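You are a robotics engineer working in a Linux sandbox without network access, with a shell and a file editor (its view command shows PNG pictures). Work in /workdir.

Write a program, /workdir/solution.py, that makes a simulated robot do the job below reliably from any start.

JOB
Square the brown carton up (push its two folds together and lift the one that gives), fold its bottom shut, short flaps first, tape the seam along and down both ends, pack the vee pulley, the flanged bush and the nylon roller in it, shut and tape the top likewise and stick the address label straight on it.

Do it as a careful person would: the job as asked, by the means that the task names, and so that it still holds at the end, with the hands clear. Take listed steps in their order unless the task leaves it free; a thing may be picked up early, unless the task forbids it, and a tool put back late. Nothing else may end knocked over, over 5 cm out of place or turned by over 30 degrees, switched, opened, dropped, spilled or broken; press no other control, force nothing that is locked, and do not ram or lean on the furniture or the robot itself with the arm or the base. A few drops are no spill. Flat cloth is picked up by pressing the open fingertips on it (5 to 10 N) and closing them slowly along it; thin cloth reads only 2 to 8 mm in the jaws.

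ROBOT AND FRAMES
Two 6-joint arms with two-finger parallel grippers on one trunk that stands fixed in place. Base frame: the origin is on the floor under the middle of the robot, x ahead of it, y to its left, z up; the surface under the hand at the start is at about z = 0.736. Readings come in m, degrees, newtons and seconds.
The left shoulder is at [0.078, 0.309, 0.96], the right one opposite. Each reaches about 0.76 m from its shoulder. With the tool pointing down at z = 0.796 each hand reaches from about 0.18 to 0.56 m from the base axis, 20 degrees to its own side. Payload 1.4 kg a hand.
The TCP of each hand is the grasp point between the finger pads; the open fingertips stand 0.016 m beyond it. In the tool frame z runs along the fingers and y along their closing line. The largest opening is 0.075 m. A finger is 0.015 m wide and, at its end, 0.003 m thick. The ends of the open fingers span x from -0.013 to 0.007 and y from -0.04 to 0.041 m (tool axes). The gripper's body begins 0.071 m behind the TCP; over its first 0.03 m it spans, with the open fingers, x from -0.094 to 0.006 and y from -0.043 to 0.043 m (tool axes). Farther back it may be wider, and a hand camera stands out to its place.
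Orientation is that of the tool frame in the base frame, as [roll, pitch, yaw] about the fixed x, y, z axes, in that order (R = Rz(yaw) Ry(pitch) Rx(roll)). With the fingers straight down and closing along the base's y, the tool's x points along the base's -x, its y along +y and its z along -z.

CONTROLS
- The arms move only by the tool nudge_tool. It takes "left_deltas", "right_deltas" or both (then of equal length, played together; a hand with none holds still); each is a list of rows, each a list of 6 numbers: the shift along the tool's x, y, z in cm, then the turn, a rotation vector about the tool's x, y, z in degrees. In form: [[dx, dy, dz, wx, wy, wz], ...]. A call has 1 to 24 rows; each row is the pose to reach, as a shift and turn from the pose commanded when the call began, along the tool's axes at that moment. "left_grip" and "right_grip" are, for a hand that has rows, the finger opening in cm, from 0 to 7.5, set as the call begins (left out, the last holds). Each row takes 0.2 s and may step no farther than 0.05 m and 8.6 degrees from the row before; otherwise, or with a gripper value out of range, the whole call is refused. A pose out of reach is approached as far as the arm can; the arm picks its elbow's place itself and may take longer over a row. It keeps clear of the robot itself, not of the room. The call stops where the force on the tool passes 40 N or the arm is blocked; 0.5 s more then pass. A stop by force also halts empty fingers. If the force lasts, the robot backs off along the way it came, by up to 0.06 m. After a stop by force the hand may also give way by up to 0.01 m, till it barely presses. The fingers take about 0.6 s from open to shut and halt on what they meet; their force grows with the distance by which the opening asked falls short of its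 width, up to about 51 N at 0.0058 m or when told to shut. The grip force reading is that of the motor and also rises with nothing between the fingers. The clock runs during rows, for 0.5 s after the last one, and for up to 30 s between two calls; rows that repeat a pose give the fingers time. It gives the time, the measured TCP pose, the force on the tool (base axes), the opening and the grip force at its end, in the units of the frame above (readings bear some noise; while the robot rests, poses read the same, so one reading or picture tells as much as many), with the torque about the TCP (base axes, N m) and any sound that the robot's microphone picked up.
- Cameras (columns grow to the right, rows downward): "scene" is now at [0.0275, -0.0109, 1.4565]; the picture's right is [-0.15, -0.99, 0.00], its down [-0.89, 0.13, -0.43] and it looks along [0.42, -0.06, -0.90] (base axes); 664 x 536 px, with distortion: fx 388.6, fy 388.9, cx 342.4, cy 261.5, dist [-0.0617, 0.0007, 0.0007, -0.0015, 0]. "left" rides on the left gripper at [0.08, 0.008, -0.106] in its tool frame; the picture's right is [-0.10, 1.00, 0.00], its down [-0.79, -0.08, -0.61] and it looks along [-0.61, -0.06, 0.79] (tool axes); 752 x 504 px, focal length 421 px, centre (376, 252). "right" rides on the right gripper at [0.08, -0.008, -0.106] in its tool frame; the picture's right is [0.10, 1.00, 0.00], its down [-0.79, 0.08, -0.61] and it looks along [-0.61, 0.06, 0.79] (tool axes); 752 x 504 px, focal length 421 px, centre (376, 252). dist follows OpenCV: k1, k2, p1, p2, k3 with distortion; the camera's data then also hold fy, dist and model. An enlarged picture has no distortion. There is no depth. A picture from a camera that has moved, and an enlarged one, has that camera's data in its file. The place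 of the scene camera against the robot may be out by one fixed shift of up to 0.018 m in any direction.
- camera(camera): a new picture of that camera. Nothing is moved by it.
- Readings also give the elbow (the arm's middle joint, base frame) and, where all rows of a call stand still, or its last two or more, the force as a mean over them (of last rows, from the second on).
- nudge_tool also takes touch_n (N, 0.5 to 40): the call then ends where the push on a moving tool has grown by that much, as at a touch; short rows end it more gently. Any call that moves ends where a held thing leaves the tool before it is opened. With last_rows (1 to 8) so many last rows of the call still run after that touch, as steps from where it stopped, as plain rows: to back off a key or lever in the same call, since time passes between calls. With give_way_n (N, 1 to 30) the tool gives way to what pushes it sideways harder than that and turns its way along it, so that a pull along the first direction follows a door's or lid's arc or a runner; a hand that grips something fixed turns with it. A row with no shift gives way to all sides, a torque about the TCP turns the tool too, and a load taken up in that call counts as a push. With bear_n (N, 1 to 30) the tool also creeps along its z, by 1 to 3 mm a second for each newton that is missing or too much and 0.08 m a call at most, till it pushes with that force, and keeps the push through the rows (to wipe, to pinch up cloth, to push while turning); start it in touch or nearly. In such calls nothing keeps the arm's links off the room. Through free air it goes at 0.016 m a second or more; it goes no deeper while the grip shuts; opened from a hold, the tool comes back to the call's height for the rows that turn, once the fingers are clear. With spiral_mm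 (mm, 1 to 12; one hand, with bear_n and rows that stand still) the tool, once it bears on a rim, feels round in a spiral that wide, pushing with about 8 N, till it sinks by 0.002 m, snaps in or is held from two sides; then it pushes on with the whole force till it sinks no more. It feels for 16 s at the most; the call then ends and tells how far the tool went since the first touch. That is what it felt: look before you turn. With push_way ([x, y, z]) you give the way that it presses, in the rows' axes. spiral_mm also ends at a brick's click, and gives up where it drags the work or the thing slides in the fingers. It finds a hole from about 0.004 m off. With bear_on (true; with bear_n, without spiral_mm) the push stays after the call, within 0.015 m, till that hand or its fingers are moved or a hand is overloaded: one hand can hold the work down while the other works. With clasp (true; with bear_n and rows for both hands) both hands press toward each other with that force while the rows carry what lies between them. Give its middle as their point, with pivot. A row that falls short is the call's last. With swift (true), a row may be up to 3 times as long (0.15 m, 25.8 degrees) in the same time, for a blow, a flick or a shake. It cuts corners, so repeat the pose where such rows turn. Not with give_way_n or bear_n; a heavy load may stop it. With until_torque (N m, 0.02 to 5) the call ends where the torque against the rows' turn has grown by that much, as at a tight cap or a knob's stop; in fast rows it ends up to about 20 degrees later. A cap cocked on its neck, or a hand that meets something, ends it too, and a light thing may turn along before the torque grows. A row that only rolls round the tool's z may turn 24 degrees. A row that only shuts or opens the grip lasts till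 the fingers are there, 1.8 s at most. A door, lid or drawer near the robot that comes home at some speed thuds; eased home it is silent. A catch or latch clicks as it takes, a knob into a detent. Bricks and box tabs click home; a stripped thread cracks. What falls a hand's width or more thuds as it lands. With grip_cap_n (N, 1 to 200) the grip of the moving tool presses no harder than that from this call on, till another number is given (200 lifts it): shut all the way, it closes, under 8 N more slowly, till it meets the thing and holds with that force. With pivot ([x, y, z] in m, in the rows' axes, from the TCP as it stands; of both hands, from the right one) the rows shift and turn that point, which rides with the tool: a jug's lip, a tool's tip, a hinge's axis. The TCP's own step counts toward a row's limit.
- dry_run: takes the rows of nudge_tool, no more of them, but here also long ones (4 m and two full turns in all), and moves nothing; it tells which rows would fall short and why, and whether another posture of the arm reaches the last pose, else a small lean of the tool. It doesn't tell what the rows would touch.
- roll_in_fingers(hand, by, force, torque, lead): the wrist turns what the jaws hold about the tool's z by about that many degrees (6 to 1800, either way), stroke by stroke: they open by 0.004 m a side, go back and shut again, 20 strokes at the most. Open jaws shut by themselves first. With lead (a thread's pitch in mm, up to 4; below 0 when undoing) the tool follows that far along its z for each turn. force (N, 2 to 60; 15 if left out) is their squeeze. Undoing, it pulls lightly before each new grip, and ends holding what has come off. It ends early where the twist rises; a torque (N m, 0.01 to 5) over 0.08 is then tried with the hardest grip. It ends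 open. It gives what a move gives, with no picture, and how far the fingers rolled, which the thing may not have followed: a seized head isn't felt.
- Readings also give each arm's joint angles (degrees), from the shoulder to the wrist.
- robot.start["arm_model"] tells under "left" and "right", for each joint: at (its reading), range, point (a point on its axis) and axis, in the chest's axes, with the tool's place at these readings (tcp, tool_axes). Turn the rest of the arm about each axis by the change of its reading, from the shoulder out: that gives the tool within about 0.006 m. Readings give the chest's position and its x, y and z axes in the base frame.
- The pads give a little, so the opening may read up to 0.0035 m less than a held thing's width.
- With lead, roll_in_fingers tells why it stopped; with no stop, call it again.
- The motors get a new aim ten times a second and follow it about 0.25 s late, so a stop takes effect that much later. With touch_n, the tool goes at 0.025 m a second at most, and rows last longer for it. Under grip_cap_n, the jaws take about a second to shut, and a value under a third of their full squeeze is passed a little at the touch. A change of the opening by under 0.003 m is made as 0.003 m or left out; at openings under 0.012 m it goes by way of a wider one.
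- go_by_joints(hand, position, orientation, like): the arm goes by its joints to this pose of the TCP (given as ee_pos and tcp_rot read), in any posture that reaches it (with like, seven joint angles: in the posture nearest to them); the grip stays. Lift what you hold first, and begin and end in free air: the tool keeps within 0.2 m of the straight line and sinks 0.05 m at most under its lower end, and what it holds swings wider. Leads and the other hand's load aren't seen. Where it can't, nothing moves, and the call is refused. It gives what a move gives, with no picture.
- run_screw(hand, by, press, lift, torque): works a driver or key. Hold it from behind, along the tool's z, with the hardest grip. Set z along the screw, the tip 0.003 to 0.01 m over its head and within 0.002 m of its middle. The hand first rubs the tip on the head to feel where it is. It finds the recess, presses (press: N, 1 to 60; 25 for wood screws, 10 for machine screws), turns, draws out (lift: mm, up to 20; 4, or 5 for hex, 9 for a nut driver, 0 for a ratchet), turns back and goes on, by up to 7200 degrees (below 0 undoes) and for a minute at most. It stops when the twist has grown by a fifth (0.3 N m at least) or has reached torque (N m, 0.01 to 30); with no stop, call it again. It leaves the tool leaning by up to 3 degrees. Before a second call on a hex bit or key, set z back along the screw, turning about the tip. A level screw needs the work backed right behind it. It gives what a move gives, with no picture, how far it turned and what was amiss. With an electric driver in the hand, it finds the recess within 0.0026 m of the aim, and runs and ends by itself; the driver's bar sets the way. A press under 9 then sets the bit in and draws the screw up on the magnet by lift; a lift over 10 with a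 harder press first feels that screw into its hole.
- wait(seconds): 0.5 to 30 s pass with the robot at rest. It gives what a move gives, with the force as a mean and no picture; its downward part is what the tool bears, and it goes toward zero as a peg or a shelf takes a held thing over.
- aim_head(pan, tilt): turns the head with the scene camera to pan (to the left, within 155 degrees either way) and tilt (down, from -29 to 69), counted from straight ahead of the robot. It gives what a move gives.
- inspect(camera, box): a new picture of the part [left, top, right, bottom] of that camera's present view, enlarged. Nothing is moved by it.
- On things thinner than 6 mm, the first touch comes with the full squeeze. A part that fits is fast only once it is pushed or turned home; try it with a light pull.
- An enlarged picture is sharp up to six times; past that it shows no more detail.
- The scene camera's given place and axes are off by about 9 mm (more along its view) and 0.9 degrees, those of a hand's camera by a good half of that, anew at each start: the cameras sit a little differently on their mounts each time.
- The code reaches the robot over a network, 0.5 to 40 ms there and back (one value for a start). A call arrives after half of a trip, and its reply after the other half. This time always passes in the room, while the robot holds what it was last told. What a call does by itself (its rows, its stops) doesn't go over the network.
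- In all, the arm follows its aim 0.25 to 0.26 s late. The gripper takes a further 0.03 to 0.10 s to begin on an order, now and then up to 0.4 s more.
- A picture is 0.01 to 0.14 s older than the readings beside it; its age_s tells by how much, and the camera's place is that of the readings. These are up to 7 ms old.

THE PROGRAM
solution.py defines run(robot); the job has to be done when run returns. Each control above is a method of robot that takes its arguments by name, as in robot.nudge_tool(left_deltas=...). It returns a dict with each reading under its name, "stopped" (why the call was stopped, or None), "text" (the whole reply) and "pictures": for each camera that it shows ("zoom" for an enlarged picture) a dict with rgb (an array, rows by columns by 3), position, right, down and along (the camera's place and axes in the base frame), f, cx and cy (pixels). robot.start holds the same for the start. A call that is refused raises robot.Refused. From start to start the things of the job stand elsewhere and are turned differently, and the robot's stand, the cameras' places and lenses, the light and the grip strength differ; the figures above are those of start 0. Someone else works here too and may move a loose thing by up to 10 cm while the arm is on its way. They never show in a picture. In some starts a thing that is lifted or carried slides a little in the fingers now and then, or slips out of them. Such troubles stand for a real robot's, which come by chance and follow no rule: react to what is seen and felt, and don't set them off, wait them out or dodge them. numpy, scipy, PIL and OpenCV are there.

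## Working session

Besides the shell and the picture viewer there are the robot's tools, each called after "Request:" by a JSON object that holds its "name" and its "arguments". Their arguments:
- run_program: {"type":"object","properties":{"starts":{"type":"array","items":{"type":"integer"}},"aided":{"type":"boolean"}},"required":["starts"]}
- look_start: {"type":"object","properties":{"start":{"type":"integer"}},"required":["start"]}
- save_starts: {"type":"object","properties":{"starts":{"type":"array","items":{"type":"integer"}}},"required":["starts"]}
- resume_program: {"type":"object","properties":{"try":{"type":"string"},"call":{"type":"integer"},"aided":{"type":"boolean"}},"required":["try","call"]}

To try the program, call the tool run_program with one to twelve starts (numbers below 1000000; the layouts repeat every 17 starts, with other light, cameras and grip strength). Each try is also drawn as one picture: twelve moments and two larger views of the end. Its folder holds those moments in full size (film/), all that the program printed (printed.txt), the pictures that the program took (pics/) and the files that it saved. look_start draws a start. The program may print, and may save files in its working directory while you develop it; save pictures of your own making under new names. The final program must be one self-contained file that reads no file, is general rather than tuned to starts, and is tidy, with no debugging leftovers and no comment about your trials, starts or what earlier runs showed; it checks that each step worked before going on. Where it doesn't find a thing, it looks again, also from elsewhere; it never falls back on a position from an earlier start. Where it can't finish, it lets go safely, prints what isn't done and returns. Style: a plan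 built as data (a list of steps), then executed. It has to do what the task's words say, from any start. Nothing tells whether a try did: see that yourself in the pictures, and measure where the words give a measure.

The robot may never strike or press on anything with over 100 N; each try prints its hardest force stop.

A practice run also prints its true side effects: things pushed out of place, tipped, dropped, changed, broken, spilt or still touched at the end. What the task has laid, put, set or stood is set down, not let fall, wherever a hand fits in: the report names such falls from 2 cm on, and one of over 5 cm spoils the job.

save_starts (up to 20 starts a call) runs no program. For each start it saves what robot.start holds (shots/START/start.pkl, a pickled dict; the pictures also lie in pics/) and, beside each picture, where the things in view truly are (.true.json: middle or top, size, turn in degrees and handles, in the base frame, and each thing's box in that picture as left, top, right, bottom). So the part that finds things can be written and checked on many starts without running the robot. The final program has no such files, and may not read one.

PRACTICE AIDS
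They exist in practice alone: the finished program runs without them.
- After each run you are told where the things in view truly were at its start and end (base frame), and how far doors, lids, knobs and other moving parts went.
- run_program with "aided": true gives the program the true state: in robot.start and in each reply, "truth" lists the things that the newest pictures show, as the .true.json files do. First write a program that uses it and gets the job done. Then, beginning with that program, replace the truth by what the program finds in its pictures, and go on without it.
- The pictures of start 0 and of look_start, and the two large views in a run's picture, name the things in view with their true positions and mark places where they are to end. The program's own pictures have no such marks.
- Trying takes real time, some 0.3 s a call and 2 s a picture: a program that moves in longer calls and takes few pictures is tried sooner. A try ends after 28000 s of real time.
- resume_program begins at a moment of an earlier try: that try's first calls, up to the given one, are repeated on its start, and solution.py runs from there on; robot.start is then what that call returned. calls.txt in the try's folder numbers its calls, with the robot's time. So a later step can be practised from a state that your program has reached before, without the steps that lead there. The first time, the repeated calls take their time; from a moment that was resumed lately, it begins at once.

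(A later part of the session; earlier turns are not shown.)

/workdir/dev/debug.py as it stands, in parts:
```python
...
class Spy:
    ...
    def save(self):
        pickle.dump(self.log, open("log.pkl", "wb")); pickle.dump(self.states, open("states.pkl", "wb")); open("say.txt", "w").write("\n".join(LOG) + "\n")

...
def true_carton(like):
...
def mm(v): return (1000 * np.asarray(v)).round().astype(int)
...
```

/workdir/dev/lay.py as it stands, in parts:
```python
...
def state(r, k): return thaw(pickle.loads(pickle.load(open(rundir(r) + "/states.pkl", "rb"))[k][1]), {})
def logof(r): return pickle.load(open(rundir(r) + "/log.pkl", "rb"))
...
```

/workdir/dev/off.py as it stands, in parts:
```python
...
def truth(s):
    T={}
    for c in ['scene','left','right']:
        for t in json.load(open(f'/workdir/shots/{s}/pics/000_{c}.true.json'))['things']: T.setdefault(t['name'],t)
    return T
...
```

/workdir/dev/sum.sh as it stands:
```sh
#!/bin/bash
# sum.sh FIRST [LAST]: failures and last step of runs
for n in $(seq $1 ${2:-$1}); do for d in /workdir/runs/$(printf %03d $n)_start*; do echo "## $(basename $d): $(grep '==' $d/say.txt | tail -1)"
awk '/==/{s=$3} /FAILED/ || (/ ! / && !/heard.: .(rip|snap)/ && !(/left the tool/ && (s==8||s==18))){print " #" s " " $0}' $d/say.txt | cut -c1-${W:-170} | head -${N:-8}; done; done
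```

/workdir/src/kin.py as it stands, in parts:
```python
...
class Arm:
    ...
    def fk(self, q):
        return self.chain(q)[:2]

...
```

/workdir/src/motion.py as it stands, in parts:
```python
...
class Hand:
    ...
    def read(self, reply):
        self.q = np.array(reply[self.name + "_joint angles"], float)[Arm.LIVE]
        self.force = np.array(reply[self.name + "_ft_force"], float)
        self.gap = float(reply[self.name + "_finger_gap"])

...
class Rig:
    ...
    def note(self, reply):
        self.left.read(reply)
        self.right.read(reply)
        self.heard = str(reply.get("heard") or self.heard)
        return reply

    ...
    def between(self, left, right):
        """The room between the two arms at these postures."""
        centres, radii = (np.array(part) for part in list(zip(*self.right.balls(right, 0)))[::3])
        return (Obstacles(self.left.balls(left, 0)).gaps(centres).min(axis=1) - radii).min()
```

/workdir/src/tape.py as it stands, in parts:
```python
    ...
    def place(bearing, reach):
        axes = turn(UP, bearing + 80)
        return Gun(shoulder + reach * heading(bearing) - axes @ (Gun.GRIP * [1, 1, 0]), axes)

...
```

Request:
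{"name": "run_program", "arguments": {"starts": [7,8,11,12], "aided": true}}

```text
start 7: the program ran to its end; ended at 827 s after 438 calls; force stops 0; side effects: none; picture: runs/079_start7/film.png
truly, at the start (base frame, m): vee pulley middle [0.346, 0.145, 0.746], turned -86.0 degrees; brown carton inside top [0.512, -0.147, 0.811], turned -127.0 degrees; flanged bush middle [0.533, 0.226, 0.747], turned 23.0 degrees; nylon roller middle [0.35, 0.004, 0.748], turned 23.0 degrees; address label middle [0.595, 0.102, 0.807], turned -92.0 degrees; brown carton back bottom flap middle [0.387, -0.241, 0.743], turned to 0.0 degrees (shut 90.0, open 0.0); top nut middle [0.434, 0.527, 0.739], turned 88.0 degrees; brown carton front bottom flap middle [0.477, -0.121, 0.734], turned to 0.0 degrees (shut 90.0, open 0.0); brown carton left bottom flap middle [0.498, -0.099, 0.741], turned to 0.0 degrees (shut 90.0, open 0.0); brown carton back wall middle [0.457, -0.292, 0.743], turned to 178.0 degrees (shut 90.0, open 0.0); die spring middle [0.538, 0.484, 0.757], turned -92.0 degrees; strip guide middle [0.414, 0.683, 0.738], turned -86.0 degrees; brown carton left wall middle [0.564, -0.148, 0.741], turned to 2.0 degrees (shut 90.0, open 0.0); backing plate middle [0.532, 0.604, 0.742], turned -95.0 degrees; brown carton back top flap middle [0.526, -0.344, 0.743], turned to 0.0 degrees (shut 90.0, open 0.0); headed punch middle [0.63, 0.546, 0.77], turned -92.0 degrees
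truly, at the end (base frame, m): brown carton middle [0.384, -0.147, 0.782], turned 138.0 degrees; vee pulley middle [0.395, 0.29, 0.746], turned -19.0 degrees; brown carton inside top [0.436, -0.09, 0.74], turned 138.0 degrees; flanged bush middle [0.533, 0.226, 0.747], turned 23.0 degrees; nylon roller middle [0.336, 0.213, 0.748], turned 32.0 degrees; address label middle [0.595, 0.102, 0.807], turned -92.0 degrees; brown carton right top flap middle [0.329, 0.005, 0.844], turned to -63.4 degrees (shut 90.0, open 0.0); brown carton right wall middle [0.355, -0.017, 0.782], turned to 88.6 degrees (shut 90.0, open 0.0); top nut middle [0.434, 0.527, 0.739], turned 88.0 degrees; die spring middle [0.538, 0.484, 0.757], turned -92.0 degrees; brown carton right bottom flap middle [0.384, -0.042, 0.74], turned to 92.7 degrees (shut 90.0, open 0.0); brown carton back top flap middle [0.484, -0.032, 0.869], turned to 0.9 degrees (shut 90.0, open 0.0); brown carton back wall middle [0.485, -0.031, 0.782], turned to 91.4 degrees (shut 90.0, open 0.0); label feeder middle [0.628, 0.101, 0.77], turned -92.0 degrees; red tape gun middle [0.436, -0.536, 0.761], turned 42.0 degrees; brown carton back bottom flap middle [0.459, -0.059, 0.734], turned to 90.4 degrees (shut 90.0, open 0.0)
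truly, parts that move: brown carton back bottom flap turns from 90 (shut) to 0 (open) degrees: 0 at the start, -19.1 to 90.5 on the way, 90.4 at the end; brown carton front bottom flap turns from 90 (shut) to 0 (open) degrees: 0 at the start, -1.9 to 90.8 on the way, 90.5 at the end; brown carton left bottom flap turns from 90 (shut) to 0 (open) degrees: 0 at the start, -7.5 to 158.5 on the way, 94.9 at the end; brown carton back wall turns from 90 (shut) to 0 (open) degrees: 178 at the start, 45 to 178 on the way, 91.4 at the end; brown carton left wall turns from 90 (shut) to 0 (open) degrees: 2 at the start, 2 to 135 on the way, 88.6 at the end; brown carton back top flap turns from 90 (shut) to 0 (open) degrees: 0 at the start, 0 to 4.3 on the way, 0.9 at the end; brown carton left top flap turns from 90 (shut) to 0 (open) degrees: 0 at the start, -1.3 to 0.5 on the way, 0.5 at the end; brown carton right bottom flap turns from 90 (shut) to 0 (open) degrees: -0 at the start, -0.8 to 156.6 on the way, 92.7 at the end
Could not pack the vee pulley: the vee pulley has been moved.

start 8: the program ran to its end; ended at 830 s after 419 calls; force stops 0; side effects: none; picture: runs/079_start8/film.png
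truly, at the start (base frame, m): brown carton middle [0.426, -0.151, 0.747], turned -70.0 degrees; vee pulley middle [0.6, -0.032, 0.759], turned -5.0 degrees; brown carton inside top [0.386, -0.166, 0.824], turned -70.0 degrees; flanged bush middle [0.339, 0.172, 0.76], turned -66.0 degrees; nylon roller middle [0.383, 0.05, 0.761], turned 35.0 degrees; address label middle [0.515, 0.105, 0.82], turned -89.0 degrees; brown carton left bottom flap middle [0.338, -0.151, 0.754], turned to 0.0 degrees (shut 90.0, open 0.0); brown carton front bottom flap middle [0.344, -0.181, 0.747], turned to 0.0 degrees (shut 90.0, open 0.0); brown carton left wall middle [0.415, -0.123, 0.754], turned to 2.0 degrees (shut 90.0, open 0.0); top nut middle [0.38, 0.518, 0.752], turned 89.0 degrees; brown carton back bottom flap middle [0.395, -0.322, 0.756], turned to 0.0 degrees (shut 90.0, open 0.0); brown carton back wall middle [0.476, -0.292, 0.756], turned to 178.0 degrees (shut 90.0, open 0.0); brown carton left top flap middle [0.493, -0.095, 0.754], turned to 0.0 degrees (shut 90.0, open 0.0); brown carton front top flap middle [0.507, -0.122, 0.747], turned to 0.0 degrees (shut 90.0, open 0.0); die spring middle [0.485, 0.476, 0.77], turned -91.0 degrees; brown carton back top flap middle [0.558, -0.263, 0.756], turned to 0.0 degrees (shut 90.0, open 0.0)
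truly, at the end (base frame, m): brown carton middle [0.366, -0.148, 0.795], turned 139.0 degrees; vee pulley middle [0.437, 0.302, 0.759], turned 42.0 degrees; brown carton inside top [0.416, -0.09, 0.753], turned 139.0 degrees; flanged bush middle [0.339, 0.172, 0.76], turned -66.0 degrees; nylon roller middle [0.341, 0.307, 0.761], turned 112.0 degrees; address label middle [0.515, 0.105, 0.82], turned -89.0 degrees; die spring middle [0.485, 0.476, 0.77], turned -91.0 degrees; red tape gun middle [0.412, -0.495, 0.774], turned 45.0 degrees; backing plate middle [0.477, 0.596, 0.755], turned -94.0 degrees; headed punch middle [0.576, 0.54, 0.783], turned -91.0 degrees; headed punch middle [0.576, 0.59, 0.783], turned -91.0 degrees; punch block middle [0.576, 0.565, 0.759], turned -91.0 degrees; brown carton front top flap middle [0.366, -0.147, 0.882], turned to 1.0 degrees (shut 90.0, open 0.0)
truly, parts that move: brown carton left bottom flap turns from 90 (shut) to 0 (open) degrees: 0 at the start, -8.7 to 157.2 on the way, 92.9 at the end; brown carton front bottom flap turns from 90 (shut) to 0 (open) degrees: 0 at the start, -1.4 to 90.6 on the way, 90.4 at the end; brown carton left wall turns from 90 (shut) to 0 (open) degrees: 2 at the start, 2 to 135 on the way, 88.7 at the end; brown carton back bottom flap turns from 90 (shut) to 0 (open) degrees: 0 at the start, -15.6 to 90.5 on the way, 90.4 at the end; brown carton back wall turns from 90 (shut) to 0 (open) degrees: 178 at the start, 45 to 178 on the way, 91.3 at the end; brown carton left top flap turns from 90 (shut) to 0 (open) degrees: 0 at the start, -2.8 to 0.1 on the way, -0.5 at the end; brown carton front top flap turns from 90 (shut) to 0 (open) degrees: 0 at the start, -1.1 to 5.3 on the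 way, 1 at the end; brown carton back top flap turns from 90 (shut) to 0 (open) degrees: 0 at the start, -0.4 to 5.6 on the way, 0.7 at the end
Could not pack the vee pulley: the vee pulley has been moved.

start 11: the program ran to its end; ended at 342 s after 224 calls; force stops 0; side effects: none; picture: runs/079_start11/film.png
truly, at the start (base frame, m): brown carton middle [0.49, -0.152, 0.734], turned -104.0 degrees; vee pulley middle [0.536, 0.012, 0.747], turned -84.0 degrees; brown carton inside top [0.45, -0.142, 0.811], turned -104.0 degrees; flanged bush middle [0.382, 0.175, 0.748], turned -149.0 degrees; nylon roller middle [0.461, 0.062, 0.749], turned 162.0 degrees; address label middle [0.643, 0.116, 0.808], turned -96.0 degrees; brown carton back bottom flap middle [0.371, -0.277, 0.743], turned to 0.0 degrees (shut 90.0, open 0.0); brown carton front bottom flap middle [0.407, -0.132, 0.734], turned to 0.0 degrees (shut 90.0, open 0.0); brown carton left bottom flap middle [0.417, -0.103, 0.741], turned to 0.0 degrees (shut 90.0, open 0.0); brown carton back wall middle [0.455, -0.298, 0.743], turned to 178.0 degrees (shut 90.0, open 0.0); brown carton left wall middle [0.498, -0.123, 0.741], turned to 2.0 degrees (shut 90.0, open 0.0); brown carton back top flap middle [0.539, -0.318, 0.743], turned to 0.0 degrees (shut 90.0, open 0.0); brown carton front top flap middle [0.574, -0.172, 0.734], turned to 0.0 degrees (shut 90.0, open 0.0); brown carton left top flap middle [0.578, -0.142, 0.741], turned to 0.0 degrees (shut 90.0, open 0.0); top nut middle [0.468, 0.51, 0.74], turned 90.0 degrees; die spring middle [0.573, 0.47, 0.758], turned -90.0 degrees
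truly, at the end (base frame, m): brown carton middle [0.456, -0.096, 0.734], turned -74.0 degrees; vee pulley middle [0.446, 0.295, 0.747], turned -33.0 degrees; brown carton inside top [0.416, -0.107, 0.811], turned -74.0 degrees; flanged bush middle [0.384, 0.175, 0.748], turned -149.0 degrees; nylon roller middle [0.364, 0.297, 0.749], turned -95.0 degrees; address label middle [0.643, 0.116, 0.808], turned -96.0 degrees; brown carton right bottom flap middle [0.417, -0.256, 0.801], turned to -0.1 degrees (shut 90.0, open 0.0); brown carton back bottom flap middle [0.394, -0.189, 0.869], turned to 0.1 degrees (shut 90.0, open 0.0); red tape gun middle [0.53, -0.519, 0.762], turned 6.0 degrees; brown carton back wall middle [0.477, -0.165, 0.869], turned to 119.0 degrees (shut 90.0, open 0.0)
truly, parts that move: brown carton back bottom flap turns from 90 (shut) to 0 (open) degrees: 0 at the start, -5 to 5.5 on the way, 0.1 at the end; brown carton front bottom flap turns from 90 (shut) to 0 (open) degrees: 0 at the start, 0 to 0.1 on the way, 0.1 at the end; brown carton left bottom flap turns from 90 (shut) to 0 (open) degrees: 0 at the start, -0.3 to 0.3 on the way, -0.3 at the end; brown carton back wall turns from 90 (shut) to 0 (open) degrees: 178 at the start, 63.6 to 178 on the way, 119 at the end; brown carton left wall turns from 90 (shut) to 0 (open) degrees: 2 at the start, 2 to 116.4 on the way, 67.7 at the end; brown carton back top flap turns from 90 (shut) to 0 (open) degrees: 0 at the start, -3.3 to 0 on the way, -1 at the end; brown carton front top flap turns from 90 (shut) to 0 (open) degrees: 0 at the start, 0 to 9.1 on the way, 2.4 at the end; brown carton left top flap turns from 90 (shut) to 0 (open) degrees: 0 at the start, 0 to 0 on the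 way, -0 at the end
Could not stand it bottom up: no free way for the arm.

start 12: the program ran to its end; ended at 1441 s after 701 calls; force stops 0; side effects: none; picture: runs/079_start12/film.png
truly, at the start (base frame, m): brown carton middle [0.52, -0.141, 0.752], turned -87.0 degrees; vee pulley middle [0.545, 0.205, 0.764], turned -44.0 degrees; brown carton inside top [0.478, -0.143, 0.828], turned -87.0 degrees; flanged bush middle [0.379, 0.166, 0.765], turned -139.0 degrees; nylon roller middle [0.642, 0.016, 0.766], turned 109.0 degrees; address label middle [0.635, 0.12, 0.825], turned -87.0 degrees; brown carton front bottom flap middle [0.433, -0.145, 0.752], turned to 0.0 degrees (shut 90.0, open 0.0); brown carton left bottom flap middle [0.436, -0.115, 0.758], turned to 0.0 degrees (shut 90.0, open 0.0); brown carton back bottom flap middle [0.441, -0.295, 0.761], turned to 0.0 degrees (shut 90.0, open 0.0); top nut middle [0.441, 0.531, 0.757], turned 93.0 degrees; brown carton left wall middle [0.518, -0.111, 0.758], turned to 2.0 degrees (shut 90.0, open 0.0); brown carton back wall middle [0.527, -0.29, 0.761], turned to 178.0 degrees (shut 90.0, open 0.0); strip guide middle [0.408, 0.685, 0.755], turned -81.0 degrees; die spring middle [0.548, 0.496, 0.775], turned -87.0 degrees; brown carton left top flap middle [0.6, -0.107, 0.758], turned to 0.0 degrees (shut 90.0, open 0.0); brown carton front top flap middle [0.606, -0.136, 0.752], turned to 0.0 degrees (shut 90.0, open 0.0)
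truly, at the end (base frame, m): brown carton middle [0.436, -0.146, 0.8], turned 144.0 degrees; nylon roller middle [0.442, -0.057, 0.773], turned 102.0 degrees; address label middle [0.499, -0.051, 0.85], turned -125.0 degrees; top nut middle [0.441, 0.531, 0.757], turned 93.0 degrees; backing plate middle [0.532, 0.616, 0.76], turned -90.0 degrees; red tape gun middle [0.574, -0.551, 0.779], turned 12.0 degrees; punch block middle [0.633, 0.591, 0.764], turned -87.0 degrees
truly, parts that move: brown carton front bottom flap turns from 90 (shut) to 0 (open) degrees: 0 at the start, -11.9 to 90.4 on the way, 90 at the end; brown carton left bottom flap turns from 90 (shut) to 0 (open) degrees: 0 at the start, -6 to 150.4 on the way, 89.7 at the end; brown carton back bottom flap turns from 90 (shut) to 0 (open) degrees: 0 at the start, -17.3 to 90 on the way, 90 at the end; brown carton left wall turns from 90 (shut) to 0 (open) degrees: 2 at the start, 2 to 130.5 on the way, 87.4 at the end; brown carton back wall turns from 90 (shut) to 0 (open) degrees: 178 at the start, 49.5 to 178 on the way, 92.6 at the end; brown carton left top flap turns from 90 (shut) to 0 (open) degrees: 0 at the start, -3.5 to 139.9 on the way, 90 at the end; brown carton front top flap turns from 90 (shut) to 0 (open) degrees: 0 at the start, -2.5 to 90.3 on the way, 90.2 at the end; brown carton back top flap turns from 90 (shut) to 0 (open) degrees: 0 at the start, -1.1 to 90.3 on the way, 90.3 at the end
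```

```bash
cd /workdir && sed -i 's#!/heard.: .(rip|snap)/#!/heard.: .(rip|snap)/ \&\& !(/left the tool/ \&\& (s==8||s==18))#' dev/sum.sh && N=14 dev/sum.sh 79
```

```text
## 079_start11: 200 == 5 stand it bottom up t=303
 #2 105 ! nudge_tool stopped=stopped in row 5 (left hand): the held thing left the tool; the commanded pose is now the  {}
 #2 106 FAILED an arm was stopped <- make_room put_aside put approach travel follow play
 #2 139 ! nudge_tool stopped=stopped in row 5 (left hand): the held thing left the tool; the commanded pose is now the  {}
 #2 140 FAILED an arm was stopped <- make_room put_aside pick follow play
 #5 214 FAILED the carton is not to be seen <- stand_up see_carton accept
 #5 217 FAILED no free way for the arm <- stand_up approach travel
 #5 220 FAILED no free way for the arm <- stand_up approach travel
## 079_start12: 699 == 25 end t=1438
 #11 345 FAILED the tape does not run all the way <- tape_seam
 #15 456 FAILED the vee pulley is not to be seen <- pack pick see_part
## 079_start7: 380 == 15 pack the vee pulley t=781
 #15 388 FAILED the vee pulley has been moved <- pack pick
 #15 391 ! nudge_tool stopped=None {'left hand out of reach, approached as far as the arm can': "row 3 (row 3: the arm would meet the robot's body; short by 0.005 m and 0
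 #15 393 FAILED an arm fell short <- back_off follow play
 #15 396 ! nudge_tool stopped=None {'left hand out of reach, approached as far as the arm can': "row 1 (row 1: the arm would meet the robot's body; short by 0.014 m and 1
 #15 398 FAILED an arm fell short <- back_off follow play
 #15 407 FAILED the vee pulley has been moved <- pack pick
 #15 410 ! nudge_tool stopped=None {'left hand out of reach, approached as far as the arm can': "row 3 (row 3: the arm would meet the robot's body; short by 0.006 m and 0
 #15 412 FAILED an arm fell short <- back_off follow play
 #15 415 ! nudge_tool stopped=None {'left hand out of reach, approached as far as the arm can': "row 1 (row 1: the arm would meet the robot's body; short by 0.014 m and 1
 #15 417 FAILED an arm fell short <- back_off follow play
 #15 426 FAILED the vee pulley has been moved <- pack pick
 #15 429 ! nudge_tool stopped=None {'left hand out of reach, approached as far as the arm can': "row 3 (row 3: the arm would meet the robot's body; short by 0.009 m and 0
 #15 431 FAILED an arm fell short <- back_off follow play
 #15 434 ! nudge_tool stopped=None {'left hand out of reach, approached as far as the arm can': "row 1 (row 1: the arm would meet the robot's body; short by 0.012 m and 1
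## 079_start8: 375 == 15 pack the vee pulley t=787
 #11 316 ! nudge_tool stopped=None {'the left forearm leant on something, up to 6 N': ''}
 #11 317 ! nudge_tool stopped=None {'the left forearm leant on something, up to 5 N': ''}
 #15 383 FAILED the vee pulley has been moved <- pack pick
 #15 397 FAILED the vee pulley has been moved <- pack pick
 #15 411 FAILED the vee pulley has been moved <- pack pick
```

```bash
cd /workdir && cat src/pack.py && for s in 7 8; do sed -n '/== 15/,$p' runs/079_start$s/say.txt | cut -c1-150 | head -8; done; sed -n '/== 15/,/== 16/p' runs/079_start12/say.txt | cut -c1-150; sed -n '/== 2 /,/== 3/p;/== 5/,$p' runs/079_start11/say.txt | cut -c1-170
```

```text
# ---------------------------------------------------------------- the parts


def part_goal(part, foot, facing, lean, back=0.0):
    """A hand round a part, facing that azimuth and leaning back by that many degrees."""
    tool = turn(UP, facing) @ frame([sin(lean), 0, -cos(lean)], -EX)
    return Goal(foot + part.hold * UP - back * tool[:, 2], oriented(tool, 0.8), [(EY, UP, 2.0)], local=Part.PADS)


def way_down(job, hand, name, foot, lean):
    """A way for the open hand down onto a part that stands there."""
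    def facing(aside):
        goals = [part_goal(PARTS[name], foot, azimuth(foot - hand.arm.point[0]) + aside, lean, back) for back in (0.08, 0.04, 0)]
        job.rig.plan(hand, goals, job.room(*job.things, sunk=0.02), gap=OPEN, within=6, margin=0.015)
        return job.rig.plan(hand, goals, job.room(name, sunk=0.006), gap=OPEN, tips=True, within=6, margin=0.006)

    return first_that_works(facing, [(aside,) for aside in (0, 20, -20, 40, -40, 60, -60)], f"the {name} is out of reach")


def pick(job, hand, name, lean):
    rig, part = job.rig, job.things[name]
    job.approach({hand: way_down(job, hand, name, part.foot, lean)}, OPEN)
    if np.linalg.norm(job.see_part(name, hand).foot - part.foot) > 0.015:
        raise Failed(f"the {name} has been moved")
    way = way_down(job, hand, name, (part.foot + job.things[name].foot) / 2, lean)
    rig.follow({hand: way}, step=0.015)
    rig.grip(hand, 0, grip_cap_n=40)
    say("gap", hand.gap)  #D
    if abs(hand.gap - part.width) > 0.005:
        raise Failed(f"the fingers missed the {name}")
    hand.carry(name, [(*Part.PADS, part.radius)])
    hand.lay_down = lambda: put(job, hand, way)
    rig.follow({hand: way[1::-1]}, step=0.02)


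def put(job, hand, way):
    """Lower the part along the way, let it go and come back."""
    rig = job.rig
    job.approach({hand: way})
    if hand.gap < 0.01:
        raise Failed(f"the {hand.holds} has slipped out")
    rig.follow({hand: way[1:]}, step=0.015)
    part_note(job, hand.holds)  #D
    rig.grip(hand, min(OPEN, hand.gap + 0.014))
    part_note(job, hand.holds)  #D
    hand.carry()
    rig.follow({hand: way[-2::-1]}, step=0.02)


def elbow_room(job, points):
    """How far points on the table lie outside the room that the work on the carton takes."""
    goal = job.upright
    room = [ball(goal.centre - 0.12 * UP, 0.23), ball(goal.centre - 0.12 * UP - 0.17 * goal.u, 0.14)]
    if job.carton.skew < 20:
        room += [box(c.centre, c.axes, [0.18, 0, 0.123], 0.06) for c in (dragged(job.carton, job.flat, share) for share in (0, 0.5, 1))]
    return Obstacles(room).gaps(points).min(axis=-1)


def free_spots(job, name):
    """Spots on the table where a part is out of the way and within the left hand's reach, the best first."""
    spots = Chart(job.table, 0.02, (0.6, 0.24), (0.3, 0)).points.reshape(-1, 3)
    others = Obstacles([b for key, thing in job.things.items() if key not in (name, "carton") for b in thing.boxes()])
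    reach = np.linalg.norm((spots - job.rig.left.arm.point[0])[:, :2], axis=1)
    inset = np.array([job.inset(spot) for spot in spots])
    merit = np.min([elbow_room(job, spots), others.gaps(spots + 0.015 * UP).min(axis=1) - 0.06, 3 * (inset - 0.04),
                    0.5 - reach, reach - 0.25 - 0.12 * sin(PARTS[name].lean)], axis=0)
    return spots[np.argsort(-np.minimum(merit, 0.005) + 0.02 * inset)[:30]]


def put_aside(job, name):
    """Move a part to a free spot from which it is easily taken again."""
    def at_spot(hand, lean, spot):
        way = way_down(job, hand, name, spot, lean)
        way_down(job, job.rig.left, name, spot, PARTS[name].lean)
        return hand, lean, spot, way

    def by_hand(hand, lean):
        way_down(job, hand, name, job.things[name].foot, lean)
        return first_that_works(at_spot, [(hand, lean, spot) for spot in free_spots(job, name)], "no free spot")

    choices = [(hand, lean) for hand in job.rig.hands for lean in (30, 45, 10)]
    hand, lean, spot, way = first_that_works(by_hand, choices, f"the {name} is out of reach")
    say("aside", name, hand.name, lean, spot)  #D
    pick(job, hand, name, lean)
    put(job, hand, way)
    job.things[name] = PARTS[name].placed(spot)
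    job.park()
    job.see_part(name)


def make_room(job):
    """Move the parts out of the carton's way, the nearest first."""
    for name in sorted(PARTS, key=lambda name: np.linalg.norm(job.things[name].foot - job.rig.left.arm.point[0])):
        if elbow_room(job, job.see_part(name).foot) < -0.01:
            put_aside(job, name)


def packed(job, name):
    """Look for a part, and tell whether it stands in the carton."""
    along, across, _ = (job.see_part(name).foot - job.carton.centre) @ job.carton.axes
    return abs(along) < Carton.LONG / 2 and abs(across) < Carton.SHORT / 2


def pack(job, name, along):
    """Stand a part on the carton's floor, so far along the seam from the middle."""
    hand, carton, part = job.rig.left, carton_ready(job), PARTS[name]
    if not packed(job, name):
        try:
            way_down(job, hand, name, job.things[name].foot, part.lean)
        except Failed:
            put_aside(job, name)
        pick(job, hand, name, part.lean)
        floor = carton.centre - (Carton.TALL / 2 - 0.005) * UP
        stages = [(along - 0.025, 0.2), (along - 0.02, 0.14), (along - 0.008, 0.08), (along, 0.04), (along, 0)]
        goals = [part_goal(part, floor + at * carton.u + height * UP, azimuth(carton.u), part.lean) for at, height in stages]
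        put(job, hand, job.rig.plan(hand, goals, job.room("carton", sunk=0.02), gap=part.width))
        job.things[name] = part.placed(floor + along * carton.u)
        job.park()
        job.see_carton()
        if not packed(job, name):
            raise Failed(f"the {name} is not in the carton")
    del job.things[name]
380 == 15 pack the vee pulley t=781
382 see carton a=0.99 s=0.95 [ 0.444 -0.083  0.778] az=-40 nz=0 th=90 [  0   0   0 -63]
384 see vee pulley a=0.98 s=0.70 [0.398 0.298 0.728] 0 err [3 8] 0.0
387 see vee pulley a=0.59 s=0.41 [0.366 0.29  0.728] 0 err [-29   0] 0.0
387 at failure [ 0.434 -0.089  0.782] az=-42 nz=0 th=91 [  1   0   1 -63] gaps 75 75 lag [-1  1  2] [-1  0 -2]
388 FAILED the vee pulley has been moved <- pack pick
391 ! nudge_tool stopped=None {'left hand out of reach, approached as far as the arm can': "row 3 (row 3: the arm would meet the robot's body; short b
392 at failure [ 0.434 -0.089  0.782] az=-42 nz=0 th=91 [  1   0   1 -63] gaps 75 75 lag [0 0 0] [-1  0 -2]
375 == 15 pack the vee pulley t=787
377 see carton a=0.98 s=0.98 [ 0.418 -0.087  0.797] az=-40 nz=0 th=90 [  0   0   0 -61] err [3 2 2] 1.2 th -1 fl [-1  0 -1 -1]
379 see vee pulley a=0.96 s=0.70 [0.439 0.307 0.747] 0 err [2 5] -0.0
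382 see vee pulley a=0.48 s=0.22 [0.425 0.293 0.747] 0 err [-12  -9] -0.0
382 at failure [ 0.415 -0.088  0.795] az=-41 nz=0 th=91 [  1   0   1 -61] gaps 75 75 lag [0 1 2] [-3 -1 -2]
383 FAILED the vee pulley has been moved <- pack pick
391 see carton a=0.98 s=0.98 [ 0.418 -0.087  0.797] az=-40 nz=0 th=90 [  0   0   0 -61] err [3 2 2] 1.1 th -1 fl [-1  0 -1 -1]
393 see vee pulley a=0.96 s=0.68 [0.439 0.307 0.747] 0 err [2 5] -0.0
448 == 15 pack the vee pulley t=927
450 see carton a=0.97 s=0.99 [ 0.473 -0.044  0.798] az=-37 nz=0 th=90 [  0   0   0 -64] err [-4 -6 -3] -0.2 th -2 fl [ 0  0  0 -3]
452 see vee pulley a=0.96 s=0.62 [0.543 0.2   0.748] 0 err [-2 -5] 0.0
455 see vee pulley a=0.25 s=0.19 [0.582 0.16  0.748] 0 err [132 -46] 0.0
455 at failure [ 0.477 -0.037  0.801] az=-37 nz=1 th=92 [  0   0   0 -61] gaps 75 75 lag [1 3 3] [-1  2  0]
456 FAILED the vee pulley is not to be seen <- pack pick see_part
464 see carton a=0.96 s=0.99 [ 0.473 -0.044  0.798] az=-37 nz=0 th=90 [  0   0   0 -64] err [-4 -6 -3] -0.2 th -2 fl [ 0  0  0 -3]
466 clasped [ 0.477 -0.036  0.801] az=-36 nz=0 th=92 [  0   0   0 -61] gaps 0 0 lag [ -4 -40  13] [ 2 34 35]
467 down [ 0.467 -0.045  0.801] az=-35 nz=0 th=92 [  0   0   0 -61] gaps 0 0 lag [ -4 -39  12] [ 1 36 33]
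471 see carton a=0.99 s=0.99 [ 0.463 -0.052  0.798] az=-36 nz=0 th=90 [  0   0   0 -64] err [-4 -6 -3] -0.5 th -2 fl [ 0  0  0 -4]
473 see vee pulley a=0.97 s=0.67 [0.448 0.203 0.748] 0 err [-2 -3] 0.0
477 see vee pulley a=0.49 s=0.18 [0.445 0.202 0.748] 0 err [-5 -4] 0.0
479 gap 0.0532
482 vee pulley [0.525, -0.091, 0.773] tilt 0 [ 74  -4 -28]
483 vee pulley [0.525, -0.09, 0.772] tilt 0 [ 73  -4 -29]
487 see carton a=0.98 s=0.99 [ 0.464 -0.051  0.798] az=-36 nz=0 th=90 [  0   0   0 -64] err [-3 -6 -3] -0.7 th -2 fl [ 0  0  0 -4]
489 see vee pulley a=0.98 s=0.72 [ 0.518 -0.096  0.755] 0 err [-7 -6] -0.0
489 == 16 pack the flanged bush t=988
94 == 2 make room for the carton t=135
96 see flanged bush a=0.69 s=0.00 [0.364 0.17  0.756] 0 err [-18  -5] -0.0
98 see nylon roller a=0.98 s=0.69 [0.442 0.057 0.756] 0 err [-19  -5] 0.0
98 aside nylon roller left 30 [0.36  0.3   0.756]
101 see nylon roller a=0.96 s=0.31 [0.446 0.061 0.756] 0 err [-15  -1] 0.0
103 gap 0.0428
105 ! nudge_tool stopped=stopped in row 5 (left hand): the held thing left the tool; the commanded pose is now the  {}
105 at failure [ 0.473 -0.225  0.739] az=-104 nz=90 th=2 [0 0 0 0] gaps 7 75 lag [0 0 0] [ 1  1 -1]
106 FAILED an arm was stopped <- make_room put_aside put approach travel follow play
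114 see flanged bush a=0.74 s=0.22 [0.364 0.172 0.756] 0 err [-17  -5] -0.0
116 see nylon roller a=0.98 s=0.70 [0.366 0.125 0.756] 0 err [-17  -6] 0.0
116 aside nylon roller left 30 [0.36  0.3   0.756]
120 see nylon roller a=0.89 s=0.30 [0.369 0.135 0.756] 0 err [-14   4] 0.0
122 gap 0.0428
125 nylon roller [0.364, 0.297, 0.749] tilt 0 [-481    8  229]
126 nylon roller [0.364, 0.297, 0.749] tilt 0 [-481    8  229]
130 see nylon roller a=0.98 s=0.55 [0.347 0.288 0.756] 0 err [-17  -9] 0.0
132 see vee pulley a=0.97 s=0.68 [0.518 0.007 0.756] 0 err [-18  -5] -0.0
132 aside vee pulley left 30 [0.44  0.3   0.756]
136 see vee pulley a=0.85 s=0.35 [0.524 0.007 0.756] 0 err [-12  -5] -0.0
138 gap 0.053
139 ! nudge_tool stopped=stopped in row 5 (left hand): the held thing left the tool; the commanded pose is now the  {}
139 at failure [ 0.473 -0.225  0.739] az=-104 nz=90 th=2 [0 0 0 0] gaps 9 75 lag [0 0 0] [0 0 0]
140 FAILED an arm was stopped <- make_room put_aside pick follow play
148 see nylon roller a=0.97 s=0.57 [0.347 0.288 0.756] 0 err [-17  -9] 0.0
150 see flanged bush a=0.70 s=0.00 [0.367 0.167 0.756] 0 err [-17  -8] -0.0
152 see vee pulley a=0.98 s=0.72 [0.493 0.013 0.756] 0 err [-18  -5] -0.0
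152 aside vee pulley left 30 [0.44  0.3   0.756]
156 see vee pulley a=0.81 s=0.39 [0.499 0.016 0.756] 0 err [-12  -2] -0.0
158 gap 0.0524
161 vee pulley [0.445, 0.295, 0.747] tilt 1 [-498    6  151]
162 vee pulley [0.446, 0.295, 0.747] tilt 0 [-498    6  150]
166 see vee pulley a=0.97 s=0.65 [0.428 0.285 0.756] 0 err [-18 -10] 0.0
166 == 3 push the carton's folds together and lift one t=225
200 == 5 stand it bottom up t=303
200 plan right in stand_up: miss 0 depth -15 off 21
204 pinched [ 0.438 -0.12   0.817] az=-87 nz=83 th=66 [ 0  0 -5  0] gaps 0 3 lag [ 1 -7  3] [ 0 -1  1]
206 turned [ 0.553 -0.039  0.881] az=-45 nz=31 th=80 [0 0 1 0] gaps 0 2 lag [ 1 -7  3] [ -3 -24  11]
213 see carton a=0.68 s=0.95 [ 0.393 -0.115  0.879] az=-73 nz=0 th=91 [0 0 0 0] err [-73  16  78] 0.2 th 30 fl [0 0 0 0]
213 at failure [ 0.466 -0.13   0.801] az=-74 nz=90 th=61 [0 0 0 0] gaps 0 75 lag [-1 -2 -7] [1 1 0]
214 FAILED the carton is not to be seen <- stand_up see_carton accept
216 plan right in stand_up: miss 0 depth -79 off 21
216 at failure [ 0.466 -0.13   0.801] az=-74 nz=90 th=61 [0 0 0 0] gaps 0 75 lag [-1  0  0] [0 0 0]
217 FAILED no free way for the arm <- stand_up approach travel
219 plan right in stand_up: miss 0 depth -79 off 21
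219 at failure [ 0.466 -0.13   0.801] az=-74 nz=90 th=61 [0 0 0 0] gaps 0 75 lag [0 0 0] [0 0 0]
220 FAILED no free way for the arm <- stand_up approach travel
```

```bash
cd /workdir && python3 -c "
from PIL import Image
import glob
fs=[glob.glob(p)[0] for p in ['runs/079_start7/p0387_l.png','runs/079_start7/p0388_s*.png','runs/079_start11/p0136_l.png','runs/079_start11/p0213_fit0.jpg']]+sorted(glob.glob('runs/079_start12/tape*.png'))
W=Image.new('RGB',(1400,680))
for i,f in enumerate(fs[:4]): W.paste(Image.open(f).resize((450,340)),(450*(i%2),340*(i//2)))
for i,f in enumerate(fs[4:]): W.paste(Image.open(f),(905+165*i,0))
W.save('my/a.png')"; sed -n '/== 11/,/FAILED/p' runs/079_start12/say.txt | cut -c1-150;  sed -n '/== 11/,/== 12/p' runs/079_start8/say.txt | cut -c1-170 | sed -n '16,32p'; for s in 7 8 12; do python3 dev/t_clasp.py 79_$s | sed 's/array//g'; done
```

```text
273 == 11 tape the bottom t=549
275 see gun a=0.86 s=0.93 [ 0.466 -0.503  0.748] 46 err [-11  -7] -1.9
277 see carton a=0.97 s=0.99 [ 0.486 -0.039  0.871] az=-35 nz=0 th=87 [53 85 42 85]
279 clasped [ 0.496 -0.03   0.874] az=-33 nz=0 th=87 [53 94 44 91] gaps 0 0 lag [  0 -47 -15] [ 1 26 31]
280 down [ 0.476 -0.044  0.875] az=-35 nz=0 th=87 [53 94 44 91] gaps 0 0 lag [ -4 -45 -18] [ 1 27 28]
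284 see carton a=1.00 s=0.99 [ 0.47  -0.048  0.871] az=-36 nz=0 th=87 [54 85 42 85]
286 front down [ 0.477 -0.044  0.874] az=-35 nz=0 th=87 [90 94 44 91] gaps 0 0 lag [  8   1 -23] [-12 -25 -46]
289 both down [ 0.477 -0.044  0.874] az=-35 nz=0 th=87 [90 94 87 91] gaps 40 0 lag [-16 -12 -43] [-12 -26 -46]
291 shut [ 0.477 -0.044  0.874] az=-35 nz=0 th=87 [90 94 88 91] gaps 40 0 lag [-41 -10 -72] [ 0 -1 -1]
293 see carton a=1.00 s=0.80 [ 0.469 -0.048  0.871] az=-36 nz=0 th=87 [90 90 90 90] err [-8 -4 -3] -0.7 th -0 fl [ 0 -4  2 -1]
295 see gun a=0.86 s=0.93 [ 0.466 -0.503  0.748] 46 err [-11  -7] -2.0
300 gun taken gap 21.9 roller [ 332 -234 -128] true [ 313 -357 -272] F [-0. -1. -6.] [ 0.477 -0.044  0.874] az=-35 nz=0 th=87 [90 94 88 91]
303 gun ready gap 21.9 roller [149   3 -43] true [143   5 -39] F [ 3.  2. -5.] [ 0.477 -0.044  0.874] az=-36 nz=0 th=88 [90 94 88 91]
307 drift seen [148   4 -42] FK [149   3 -43] true [143   5 -39] [0.82 0.73 0.96]
308 ! nudge_tool stopped=None {'heard': 'rip, rip, rip'}
309 ! nudge_tool stopped=None {'heard': 'rip, rip, rip'}
309 gun far end gap 21.9 roller [36 -5 10] true [32 -4 16] F [3. 1. 4.] [ 0.476 -0.044  0.874] az=-35 nz=0 th=88 [90 94 89 91]
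314 drift seen [37 -5 10] FK [36 -5 10] true [32 -4 16] [0.81 0.72 0.95]
315 ! nudge_tool stopped=None {'heard': 'rip, rip, rip, rip'}
316 ! nudge_tool stopped=None {'heard': 'rip, rip, rip'}
317 gun seam gap 21.9 roller [-132   -3  -20] true [-140   -4  -20] F [ 1. -2. -2.] [ 0.477 -0.046  0.874] az=-35 nz=0 th=88 [90 94 89 91]
319 drift seen [-137   -7  -20] FK [-132   -3  -20] true [-140   -4  -20] [0.93 0.69 0.9 ]
320 gun near end gap 21.9 roller [-69 -29 -54] true [-131  -11  -59] F [-0. -0. -2.] [ 0.508 -0.079  0.874] az=-32 nz=0 th=88 [90 94 89 91]
321 gun cut gap 21.9 roller [-69 -24 -56] true [-130   -8  -59] F [-1.  2. -6.] [ 0.508 -0.079  0.874] az=-32 nz=0 th=88 [90 94 89 91]
322 gun cut gap 21.9 roller [-69 -20 -57] true [-130   -5  -60] F [-2. -1. -6.] [ 0.509 -0.079  0.874] az=-32 nz=0 th=88 [90 94 89 91]
323 gun cut gap 21.9 roller [-67 -18 -57] true [-129   -3  -60] F [-1. -1. -6.] [ 0.511 -0.08   0.874] az=-32 nz=0 th=88 [90 94 89 91]
324 gun cut gap 21.9 roller [-65 -14 -56] true [-130    1  -58] F [-0. -1. -5.] [ 0.514 -0.082  0.874] az=-33 nz=0 th=88 [90 94 89 91]
325 gun cut gap 21.9 roller [-64  -6 -55] true [-134    5  -54] F [ 1.  1. -5.] [ 0.52  -0.085  0.874] az=-34 nz=0 th=88 [90 94 89 91]
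329 ! nudge_tool stopped=None {'heard': 'snap'}
332 gun laid gap 21.9 roller [ 332 -238 -143] true [ 243 -350 -282] F [-2. -1.  0.] [ 0.52  -0.086  0.874] az=-34 nz=0 th=88 [90 94 89 91]
337 see carton a=0.96 s=0.99 [ 0.513 -0.09   0.871] az=-35 nz=0 th=87 [90 90 90 90]
339 tape [ 0.3  -0.   -0.    0.42  0.42  0.41  0.41  0.4   0.39  0.37  0.34]
339 plan right in show: miss 1 depth -24 off 28
342 tape [0.65 0.63 0.62]
344 at failure None gaps 0 75 lag [  8  -2 -24] [ 1  0 -1]
345 FAILED the tape does not run all the way <- tape_seam
307 drift seen [ 35 -13  10] FK [ 33 -11   7] true [ 35 -11  14] [0.86 0.74 0.94]
308 ! nudge_tool stopped=None {'heard': 'rip, rip, rip, rip'}
309 ! nudge_tool stopped=None {'heard': 'rip, rip, rip, rip'}
310 gun seam gap 21.8 roller [-132    7  -13] true [-134    3   -8] F [ 1.  0. -2.] [ 0.422 -0.101  0.869] az=-50 nz=0 th=89 [91 94 90 96]
312 drift seen [-127    2  -11] FK [-132    7  -13] true [-134    3   -8] [0.92 0.7  0.93]
313 ! nudge_tool stopped=None {'heard': 'rip'}
313 gun near end gap 21.8 roller [-110    2  -49] true [-121    2  -43] F [-6. -0. -0.] [ 0.428 -0.101  0.869] az=-48 nz=0 th=89 [91 94 90 96]
314 gun cut gap 21.8 roller [-111    4  -52] true [-121    4  -45] F [-6.  2. -5.] [ 0.428 -0.101  0.869] az=-47 nz=0 th=89 [90 94 90 96]
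315 ! nudge_tool stopped=None {'heard': 'snap'}
315 gun cut gap 21.8 roller [-111    4  -51] true [-120    4  -45] F [-8.  2. -3.] [ 0.428 -0.101  0.869] az=-47 nz=0 th=89 [90 94 90 96]
316 ! nudge_tool stopped=None {'the left forearm leant on something, up to 6 N': ''}
317 ! nudge_tool stopped=None {'the left forearm leant on something, up to 5 N': ''}
322 gun laid gap 21.8 roller [ 332 -115 -130] true [ 310 -231 -280] F [-0. -1.  2.] [ 0.428 -0.101  0.869] az=-48 nz=0 th=89 [90 94 90 96]
327 see carton a=0.98 s=0.98 [ 0.431 -0.097  0.87 ] az=-47 nz=0 th=88 [90 90 90 90]
329 tape [0.19 0.19 0.18 0.34 0.41 0.46 0.49 0.51 0.5  0.49 0.46]
332 tape [0.61 0.65 0.59]
333 == 12 tip the carton on its end t=677
79_7 clasped 343 roll -0 [([-2, 79, 17]), ([  3, -77,  19])] low 0 [ 9  7 -5]
79_7 down 344 roll -0 [([-2, 79, 14]), ([  4, -79,  18])] low 0 [ 9  7 -5]
79_7 clasped 350 roll -0 [([-44,  79,   3]), ([-39, -79,   2])] low 0 [ 9  7 -5]
79_7 down 351 roll 90 [([-40,  79,   0]), ([-41, -79,   4])] low 0 [ 9  7 -5]
79_7 clasped 359 roll 90 [([  3,  78, -36]), ([ -4, -79, -31])] low -2 [ 9  7 -5]
79_7 down 360 roll -180 [([  6,  79, -36]), ([ -4, -79, -32])] low -1 [ 9  7 -5]
79_8 clasped 337 roll -0 [([-1, 76, 14]), ([ -3, -74,  23])] low 0 [3 4 1]
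79_8 down 338 roll -0 [([-1, 74, 15]), ([  0, -77,  22])] low 0 [3 4 1]
79_8 clasped 344 roll -0 [([-46,  71,   4]), ([-45, -77,   6])] low 0 [3 4 1]
79_8 down 345 roll 90 [([-46,  74,   9]), ([-47, -77,   9])] low -3 [3 4 1]
79_8 clasped 353 roll 90 [([ -1,  74, -36]), ([ -5, -74, -37])] low 0 [2 0 2]
79_8 down 355 roll -180 [([ -5,  79, -32]), ([ -6, -72, -36])] low 0 [2 0 2]
79_12 clasped 418 roll -0 [([-41,  77,  -1]), ([-43, -77,   5])] low 0 [-7 -4 -3]
79_12 down 419 roll 90 [([-42,  77,   0]), ([-45, -81,   3])] low -1 [-7 -4 -3]
79_12 clasped 427 roll 90 [([  1,  76, -35]), ([ -5, -78, -37])] low -2 [-7 -4 -3]
79_12 down 428 roll -180 [([  1,  78, -37]), ([ -6, -80, -37])] low -1 [-7 -4 -3]
```

View /workdir/my/a.png

```text
The path /workdir/my/a.png does not exist. Please provide a valid path.
```

```bash
cd /workdir && cat > dev/t_left.py <<'EOF'
exec(open("/workdir/dev/lay.py").read())
r, k0, a, b = sys.argv[1], int(sys.argv[2]), int(sys.argv[3]), int(sys.argv[4])
job = state(r, k0); job.rig.heard = ""
class S: pass
SPY = S(); SPY.n = 0; SPY.truth = {}
for k, name, kw, x in logof(r):
    if x.get("truth"): SPY.fresh = {t["name"]: t for t in x["truth"]}; SPY.truth.update(SPY.fresh)
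    if a <= k <= b and name == "nudge_tool":
        job.rig.note(x); c = true_carton(job.carton) or job.carton; L = job.rig.left
        print(k, "L tip", mm(c.axes.T @ (L.place() - c.rim)), "F", (c.axes.T @ L.force).round(), L.q.round(), "z", (c.axes.T @ L.arm.fk(L.q)[1][:, 2]).round(2), "between", mm(job.rig.between(L.q, job.rig.right.q)), c.centre.round(3))
EOF
python3 dev/t_left.py 79_12 11 309 326; python3 dev/t_left.py 79_12 11 380 400; python3 dev/t_left.py 79_8 11 303 318; python3 -c "
from PIL import Image
import glob
fs=[glob.glob(p)[0] for p in ['runs/079_start7/p0387_l.png','runs/079_start7/p0388_s*.png','runs/079_start11/p0136_l.png','runs/079_start11/p0213_fit0.jpg']]+sorted(glob.glob('runs/079_start12/tape*.png'))
W=Image.new('RGB',(1400,680))
for i,f in enumerate(fs[:4]): W.paste(Image.open(f).resize((450,340)),(450*(i%2),340*(i//2)))
for i,f in enumerate(fs[4:]+sorted(glob.glob('runs/079_start[78]/tape*.png'))): W.paste(Image.open(f),(905+165*(i%3),340*(i//3)))
W.save('my/a.png')"
```

```text
309 L tip [-57  10   0] F [ 1.  1. 16.] [39. 37. 66. 56. 92.  6.] z [ 0.37  0.05 -0.93] between 70 [ 0.476 -0.044  0.874]
310 L tip [-60  19  50] F [-4. -0. -2.] [38. 36. 56. 65. 94.  5.] z [ 0.39  0.09 -0.92] between 89 [ 0.476 -0.044  0.874]
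311 L tip [-66  63  51] F [-5. -3. -2.] [15. 55. 34. 86. 38. -7.] z [ 0.31 -0.7  -0.64] between 154 [ 0.476 -0.044  0.874]
312 L tip [-75  95 -53] F [-1. -0.  1.] [ 15.  62.  40.  80.  52. -12.] z [ 0.18 -0.56 -0.81] between 199 [ 0.475 -0.046  0.874]
315 L tip [-71  94 -56] F [2. 0. 0.] [ 15.  62.  40.  78.  52. -12.] z [ 0.19 -0.56 -0.81] between 133 [ 0.477 -0.043  0.874]
316 L tip [-75  95 -59] F [3. 2. 0.] [ 15.  62.  40.  78.  52. -12.] z [ 0.18 -0.56 -0.81] between 53 [ 0.477 -0.046  0.874]
317 L tip [-78  94 -58] F [5. 2. 0.] [ 15.  62.  40.  79.  52. -12.] z [ 0.17 -0.56 -0.81] between 49 [ 0.477 -0.046  0.874]
320 L tip [-140  109  -60] F [ 0. -0.  0.] [ 15.  62.  41.  84.  53. -12.] z [ 0.05 -0.58 -0.81] between 88 [ 0.508 -0.079  0.874]
321 L tip [-137  110  -59] F [-1. -0.  0.] [ 15.  62.  41.  84.  53. -12.] z [ 0.06 -0.57 -0.82] between 90 [ 0.508 -0.079  0.874]
322 L tip [-138  109  -59] F [-1. -0.  1.] [ 15.  62.  41.  84.  53. -12.] z [ 0.07 -0.57 -0.82] between 91 [ 0.509 -0.079  0.874]
323 L tip [-140  108  -59] F [-0.  0. -0.] [ 15.  62.  41.  84.  53. -12.] z [ 0.07 -0.57 -0.82] between 98 [ 0.511 -0.08   0.874]
324 L tip [-144  108  -59] F [-0.  0. -0.] [ 15.  62.  41.  84.  53. -12.] z [ 0.07 -0.57 -0.82] between 107 [ 0.514 -0.082  0.874]
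325 L tip [-153  105  -59] F [-0. -0.  1.] [ 15.  62.  41.  84.  53. -12.] z [ 0.08 -0.57 -0.82] between 120 [ 0.52  -0.085  0.874]
326 L tip [-132  107  -58] F [-1. -1. -1.] [ 15.  62.  40.  80.  52. -12.] z [ 0.15 -0.57 -0.81] between 91 [ 0.52  -0.085  0.874]
382 L tip [-48  -6  -1] F [-2. -1. 21.] [41. 38. 64. 55. 92.  8.] z [ 0.4   0.01 -0.92] between 136 [ 0.474 -0.047  0.874]
383 L tip [-48  -6  -1] F [-2. -0. 19.] [41. 38. 64. 55. 92.  8.] z [ 0.39  0.01 -0.92] between 64 [ 0.474 -0.047  0.874]
384 L tip [-49  -6  32] F [-5.  0. -2.] [41. 38. 57. 61. 92.  8.] z [ 0.41  0.01 -0.91] between 74 [ 0.474 -0.047  0.874]
385 L tip [-62  54  30] F [-6. -4. -1.] [18. 54. 38. 81. 43. -5.] z [ 0.25 -0.67 -0.7 ] between 144 [ 0.474 -0.047  0.874]
386 L tip [-63  55  -2] F [-2. -0. 17.] [18. 58. 38. 81. 43. -7.] z [ 0.21 -0.68 -0.7 ] between 155 [ 0.472 -0.049  0.874]
389 L tip [-63  55  -2] F [ 0.  1. 17.] [18. 59. 38. 82. 43. -7.] z [ 0.2  -0.68 -0.7 ] between 113 [ 0.472 -0.049  0.874]
390 L tip [-63  55  -2] F [-3.  1. 16.] [18. 58. 39. 81. 43. -7.] z [ 0.21 -0.68 -0.7 ] between 57 [ 0.472 -0.049  0.874]
391 L tip [-63  55  -2] F [ 2.  2. 18.] [18. 58. 39. 81. 43. -7.] z [ 0.21 -0.68 -0.7 ] between 53 [ 0.472 -0.049  0.874]
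394 L tip [-65  55  -2] F [ 2. -1. 16.] [18. 58. 39. 81. 43. -7.] z [ 0.2  -0.68 -0.71] between 76 [ 0.472 -0.049  0.874]
395 L tip [-63  55  -2] F [ 6.  1. 18.] [18. 59. 38. 82. 43. -7.] z [ 0.2  -0.68 -0.7 ] between 74 [ 0.472 -0.049  0.874]
396 L tip [-63  55  -2] F [ 5.  1. 18.] [18. 59. 38. 82. 43. -7.] z [ 0.2  -0.68 -0.7 ] between 77 [ 0.472 -0.049  0.874]
397 L tip [-63  54  -1] F [ 0.  1. 17.] [18. 58. 39. 81. 42. -7.] z [ 0.2  -0.68 -0.7 ] between 36 [ 0.472 -0.05   0.874]
398 L tip [-61  82  45] F [-2. -2. -2.] [14. 53. 38. 82. 42. -5.] z [ 0.31 -0.66 -0.68] between 60 [ 0.472 -0.05   0.874]
399 L tip [-382  322  113] F [2. 3. 2.] [-25. -11. 101.  60.  90.  -0.] z [ 0.25  0.43 -0.86] between 172 [ 0.472 -0.05   0.874]
400 L tip [-382  322  111] F [1. 1. 2.] [-25. -11. 101.  60.  90.  -0.] z [ 0.25  0.43 -0.87] between 508 [ 0.472 -0.049  0.874]
303 L tip [-42  10  32] F [-1.  1. -0.] [48. 38. 57. 59. 91. -4.] z [ 0.41  0.02 -0.91] between 76 [ 0.422 -0.1    0.869]
304 L tip [-61  64  28] F [3. 2. 0.] [23. 29. 95. 14. 39. 15.] z [ 0.72 -0.53 -0.45] between 193 [ 0.422 -0.1    0.869]
305 L tip [-64  63   0] F [ 1.  2. 18.] [ 23.  29. 105.  -2.  40.  23.] z [ 0.76 -0.5  -0.41] between 214 [ 0.422 -0.101  0.869]
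308 L tip [-63  62   1] F [-0. -1. 16.] [ 23.  29. 106.  -2.  40.  24.] z [ 0.76 -0.5  -0.41] between 123 [ 0.422 -0.101  0.869]
309 L tip [-63  61   1] F [ 0.  1. 18.] [ 23.  29. 106.  -3.  40.  24.] z [ 0.76 -0.5  -0.4 ] between 74 [ 0.422 -0.101  0.869]
310 L tip [-63  61   0] F [-0.  0. 17.] [ 23.  29. 106.  -2.  40.  24.] z [ 0.76 -0.5  -0.41] between 70 [ 0.422 -0.101  0.869]
313 L tip [-65  62  -1] F [ 3.  0. 17.] [ 23.  29. 106.  -2.  40.  23.] z [ 0.74 -0.54 -0.41] between 72 [ 0.428 -0.101  0.869]
314 L tip [-64  62   0] F [ 3. -0. 17.] [ 23.  29. 105.  -2.  40.  24.] z [ 0.74 -0.54 -0.41] between 83 [ 0.428 -0.101  0.869]
315 L tip [-65  62  -1] F [ 4.  1. 16.] [ 23.  29. 106.  -2.  40.  24.] z [ 0.74 -0.54 -0.41] between 83 [ 0.428 -0.101  0.869]
316 L tip [-64  61   1] F [-0. -1. 16.] [ 23.  29. 105.  -2.  40.  24.] z [ 0.74 -0.54 -0.4 ] between 64 [ 0.428 -0.101  0.869]
317 L tip [-62  89  46] F [ 0. -1. -2.] [20. 28. 94. 14. 37. 20.] z [ 0.73 -0.54 -0.41] between 69 [ 0.428 -0.101  0.869]
318 L tip [-453  290  122] F [ 2.  0. -0.] [-25. -10. 100.  60.  90.   0.] z [ 0.2   0.46 -0.86] between 153 [ 0.428 -0.101  0.869]
```

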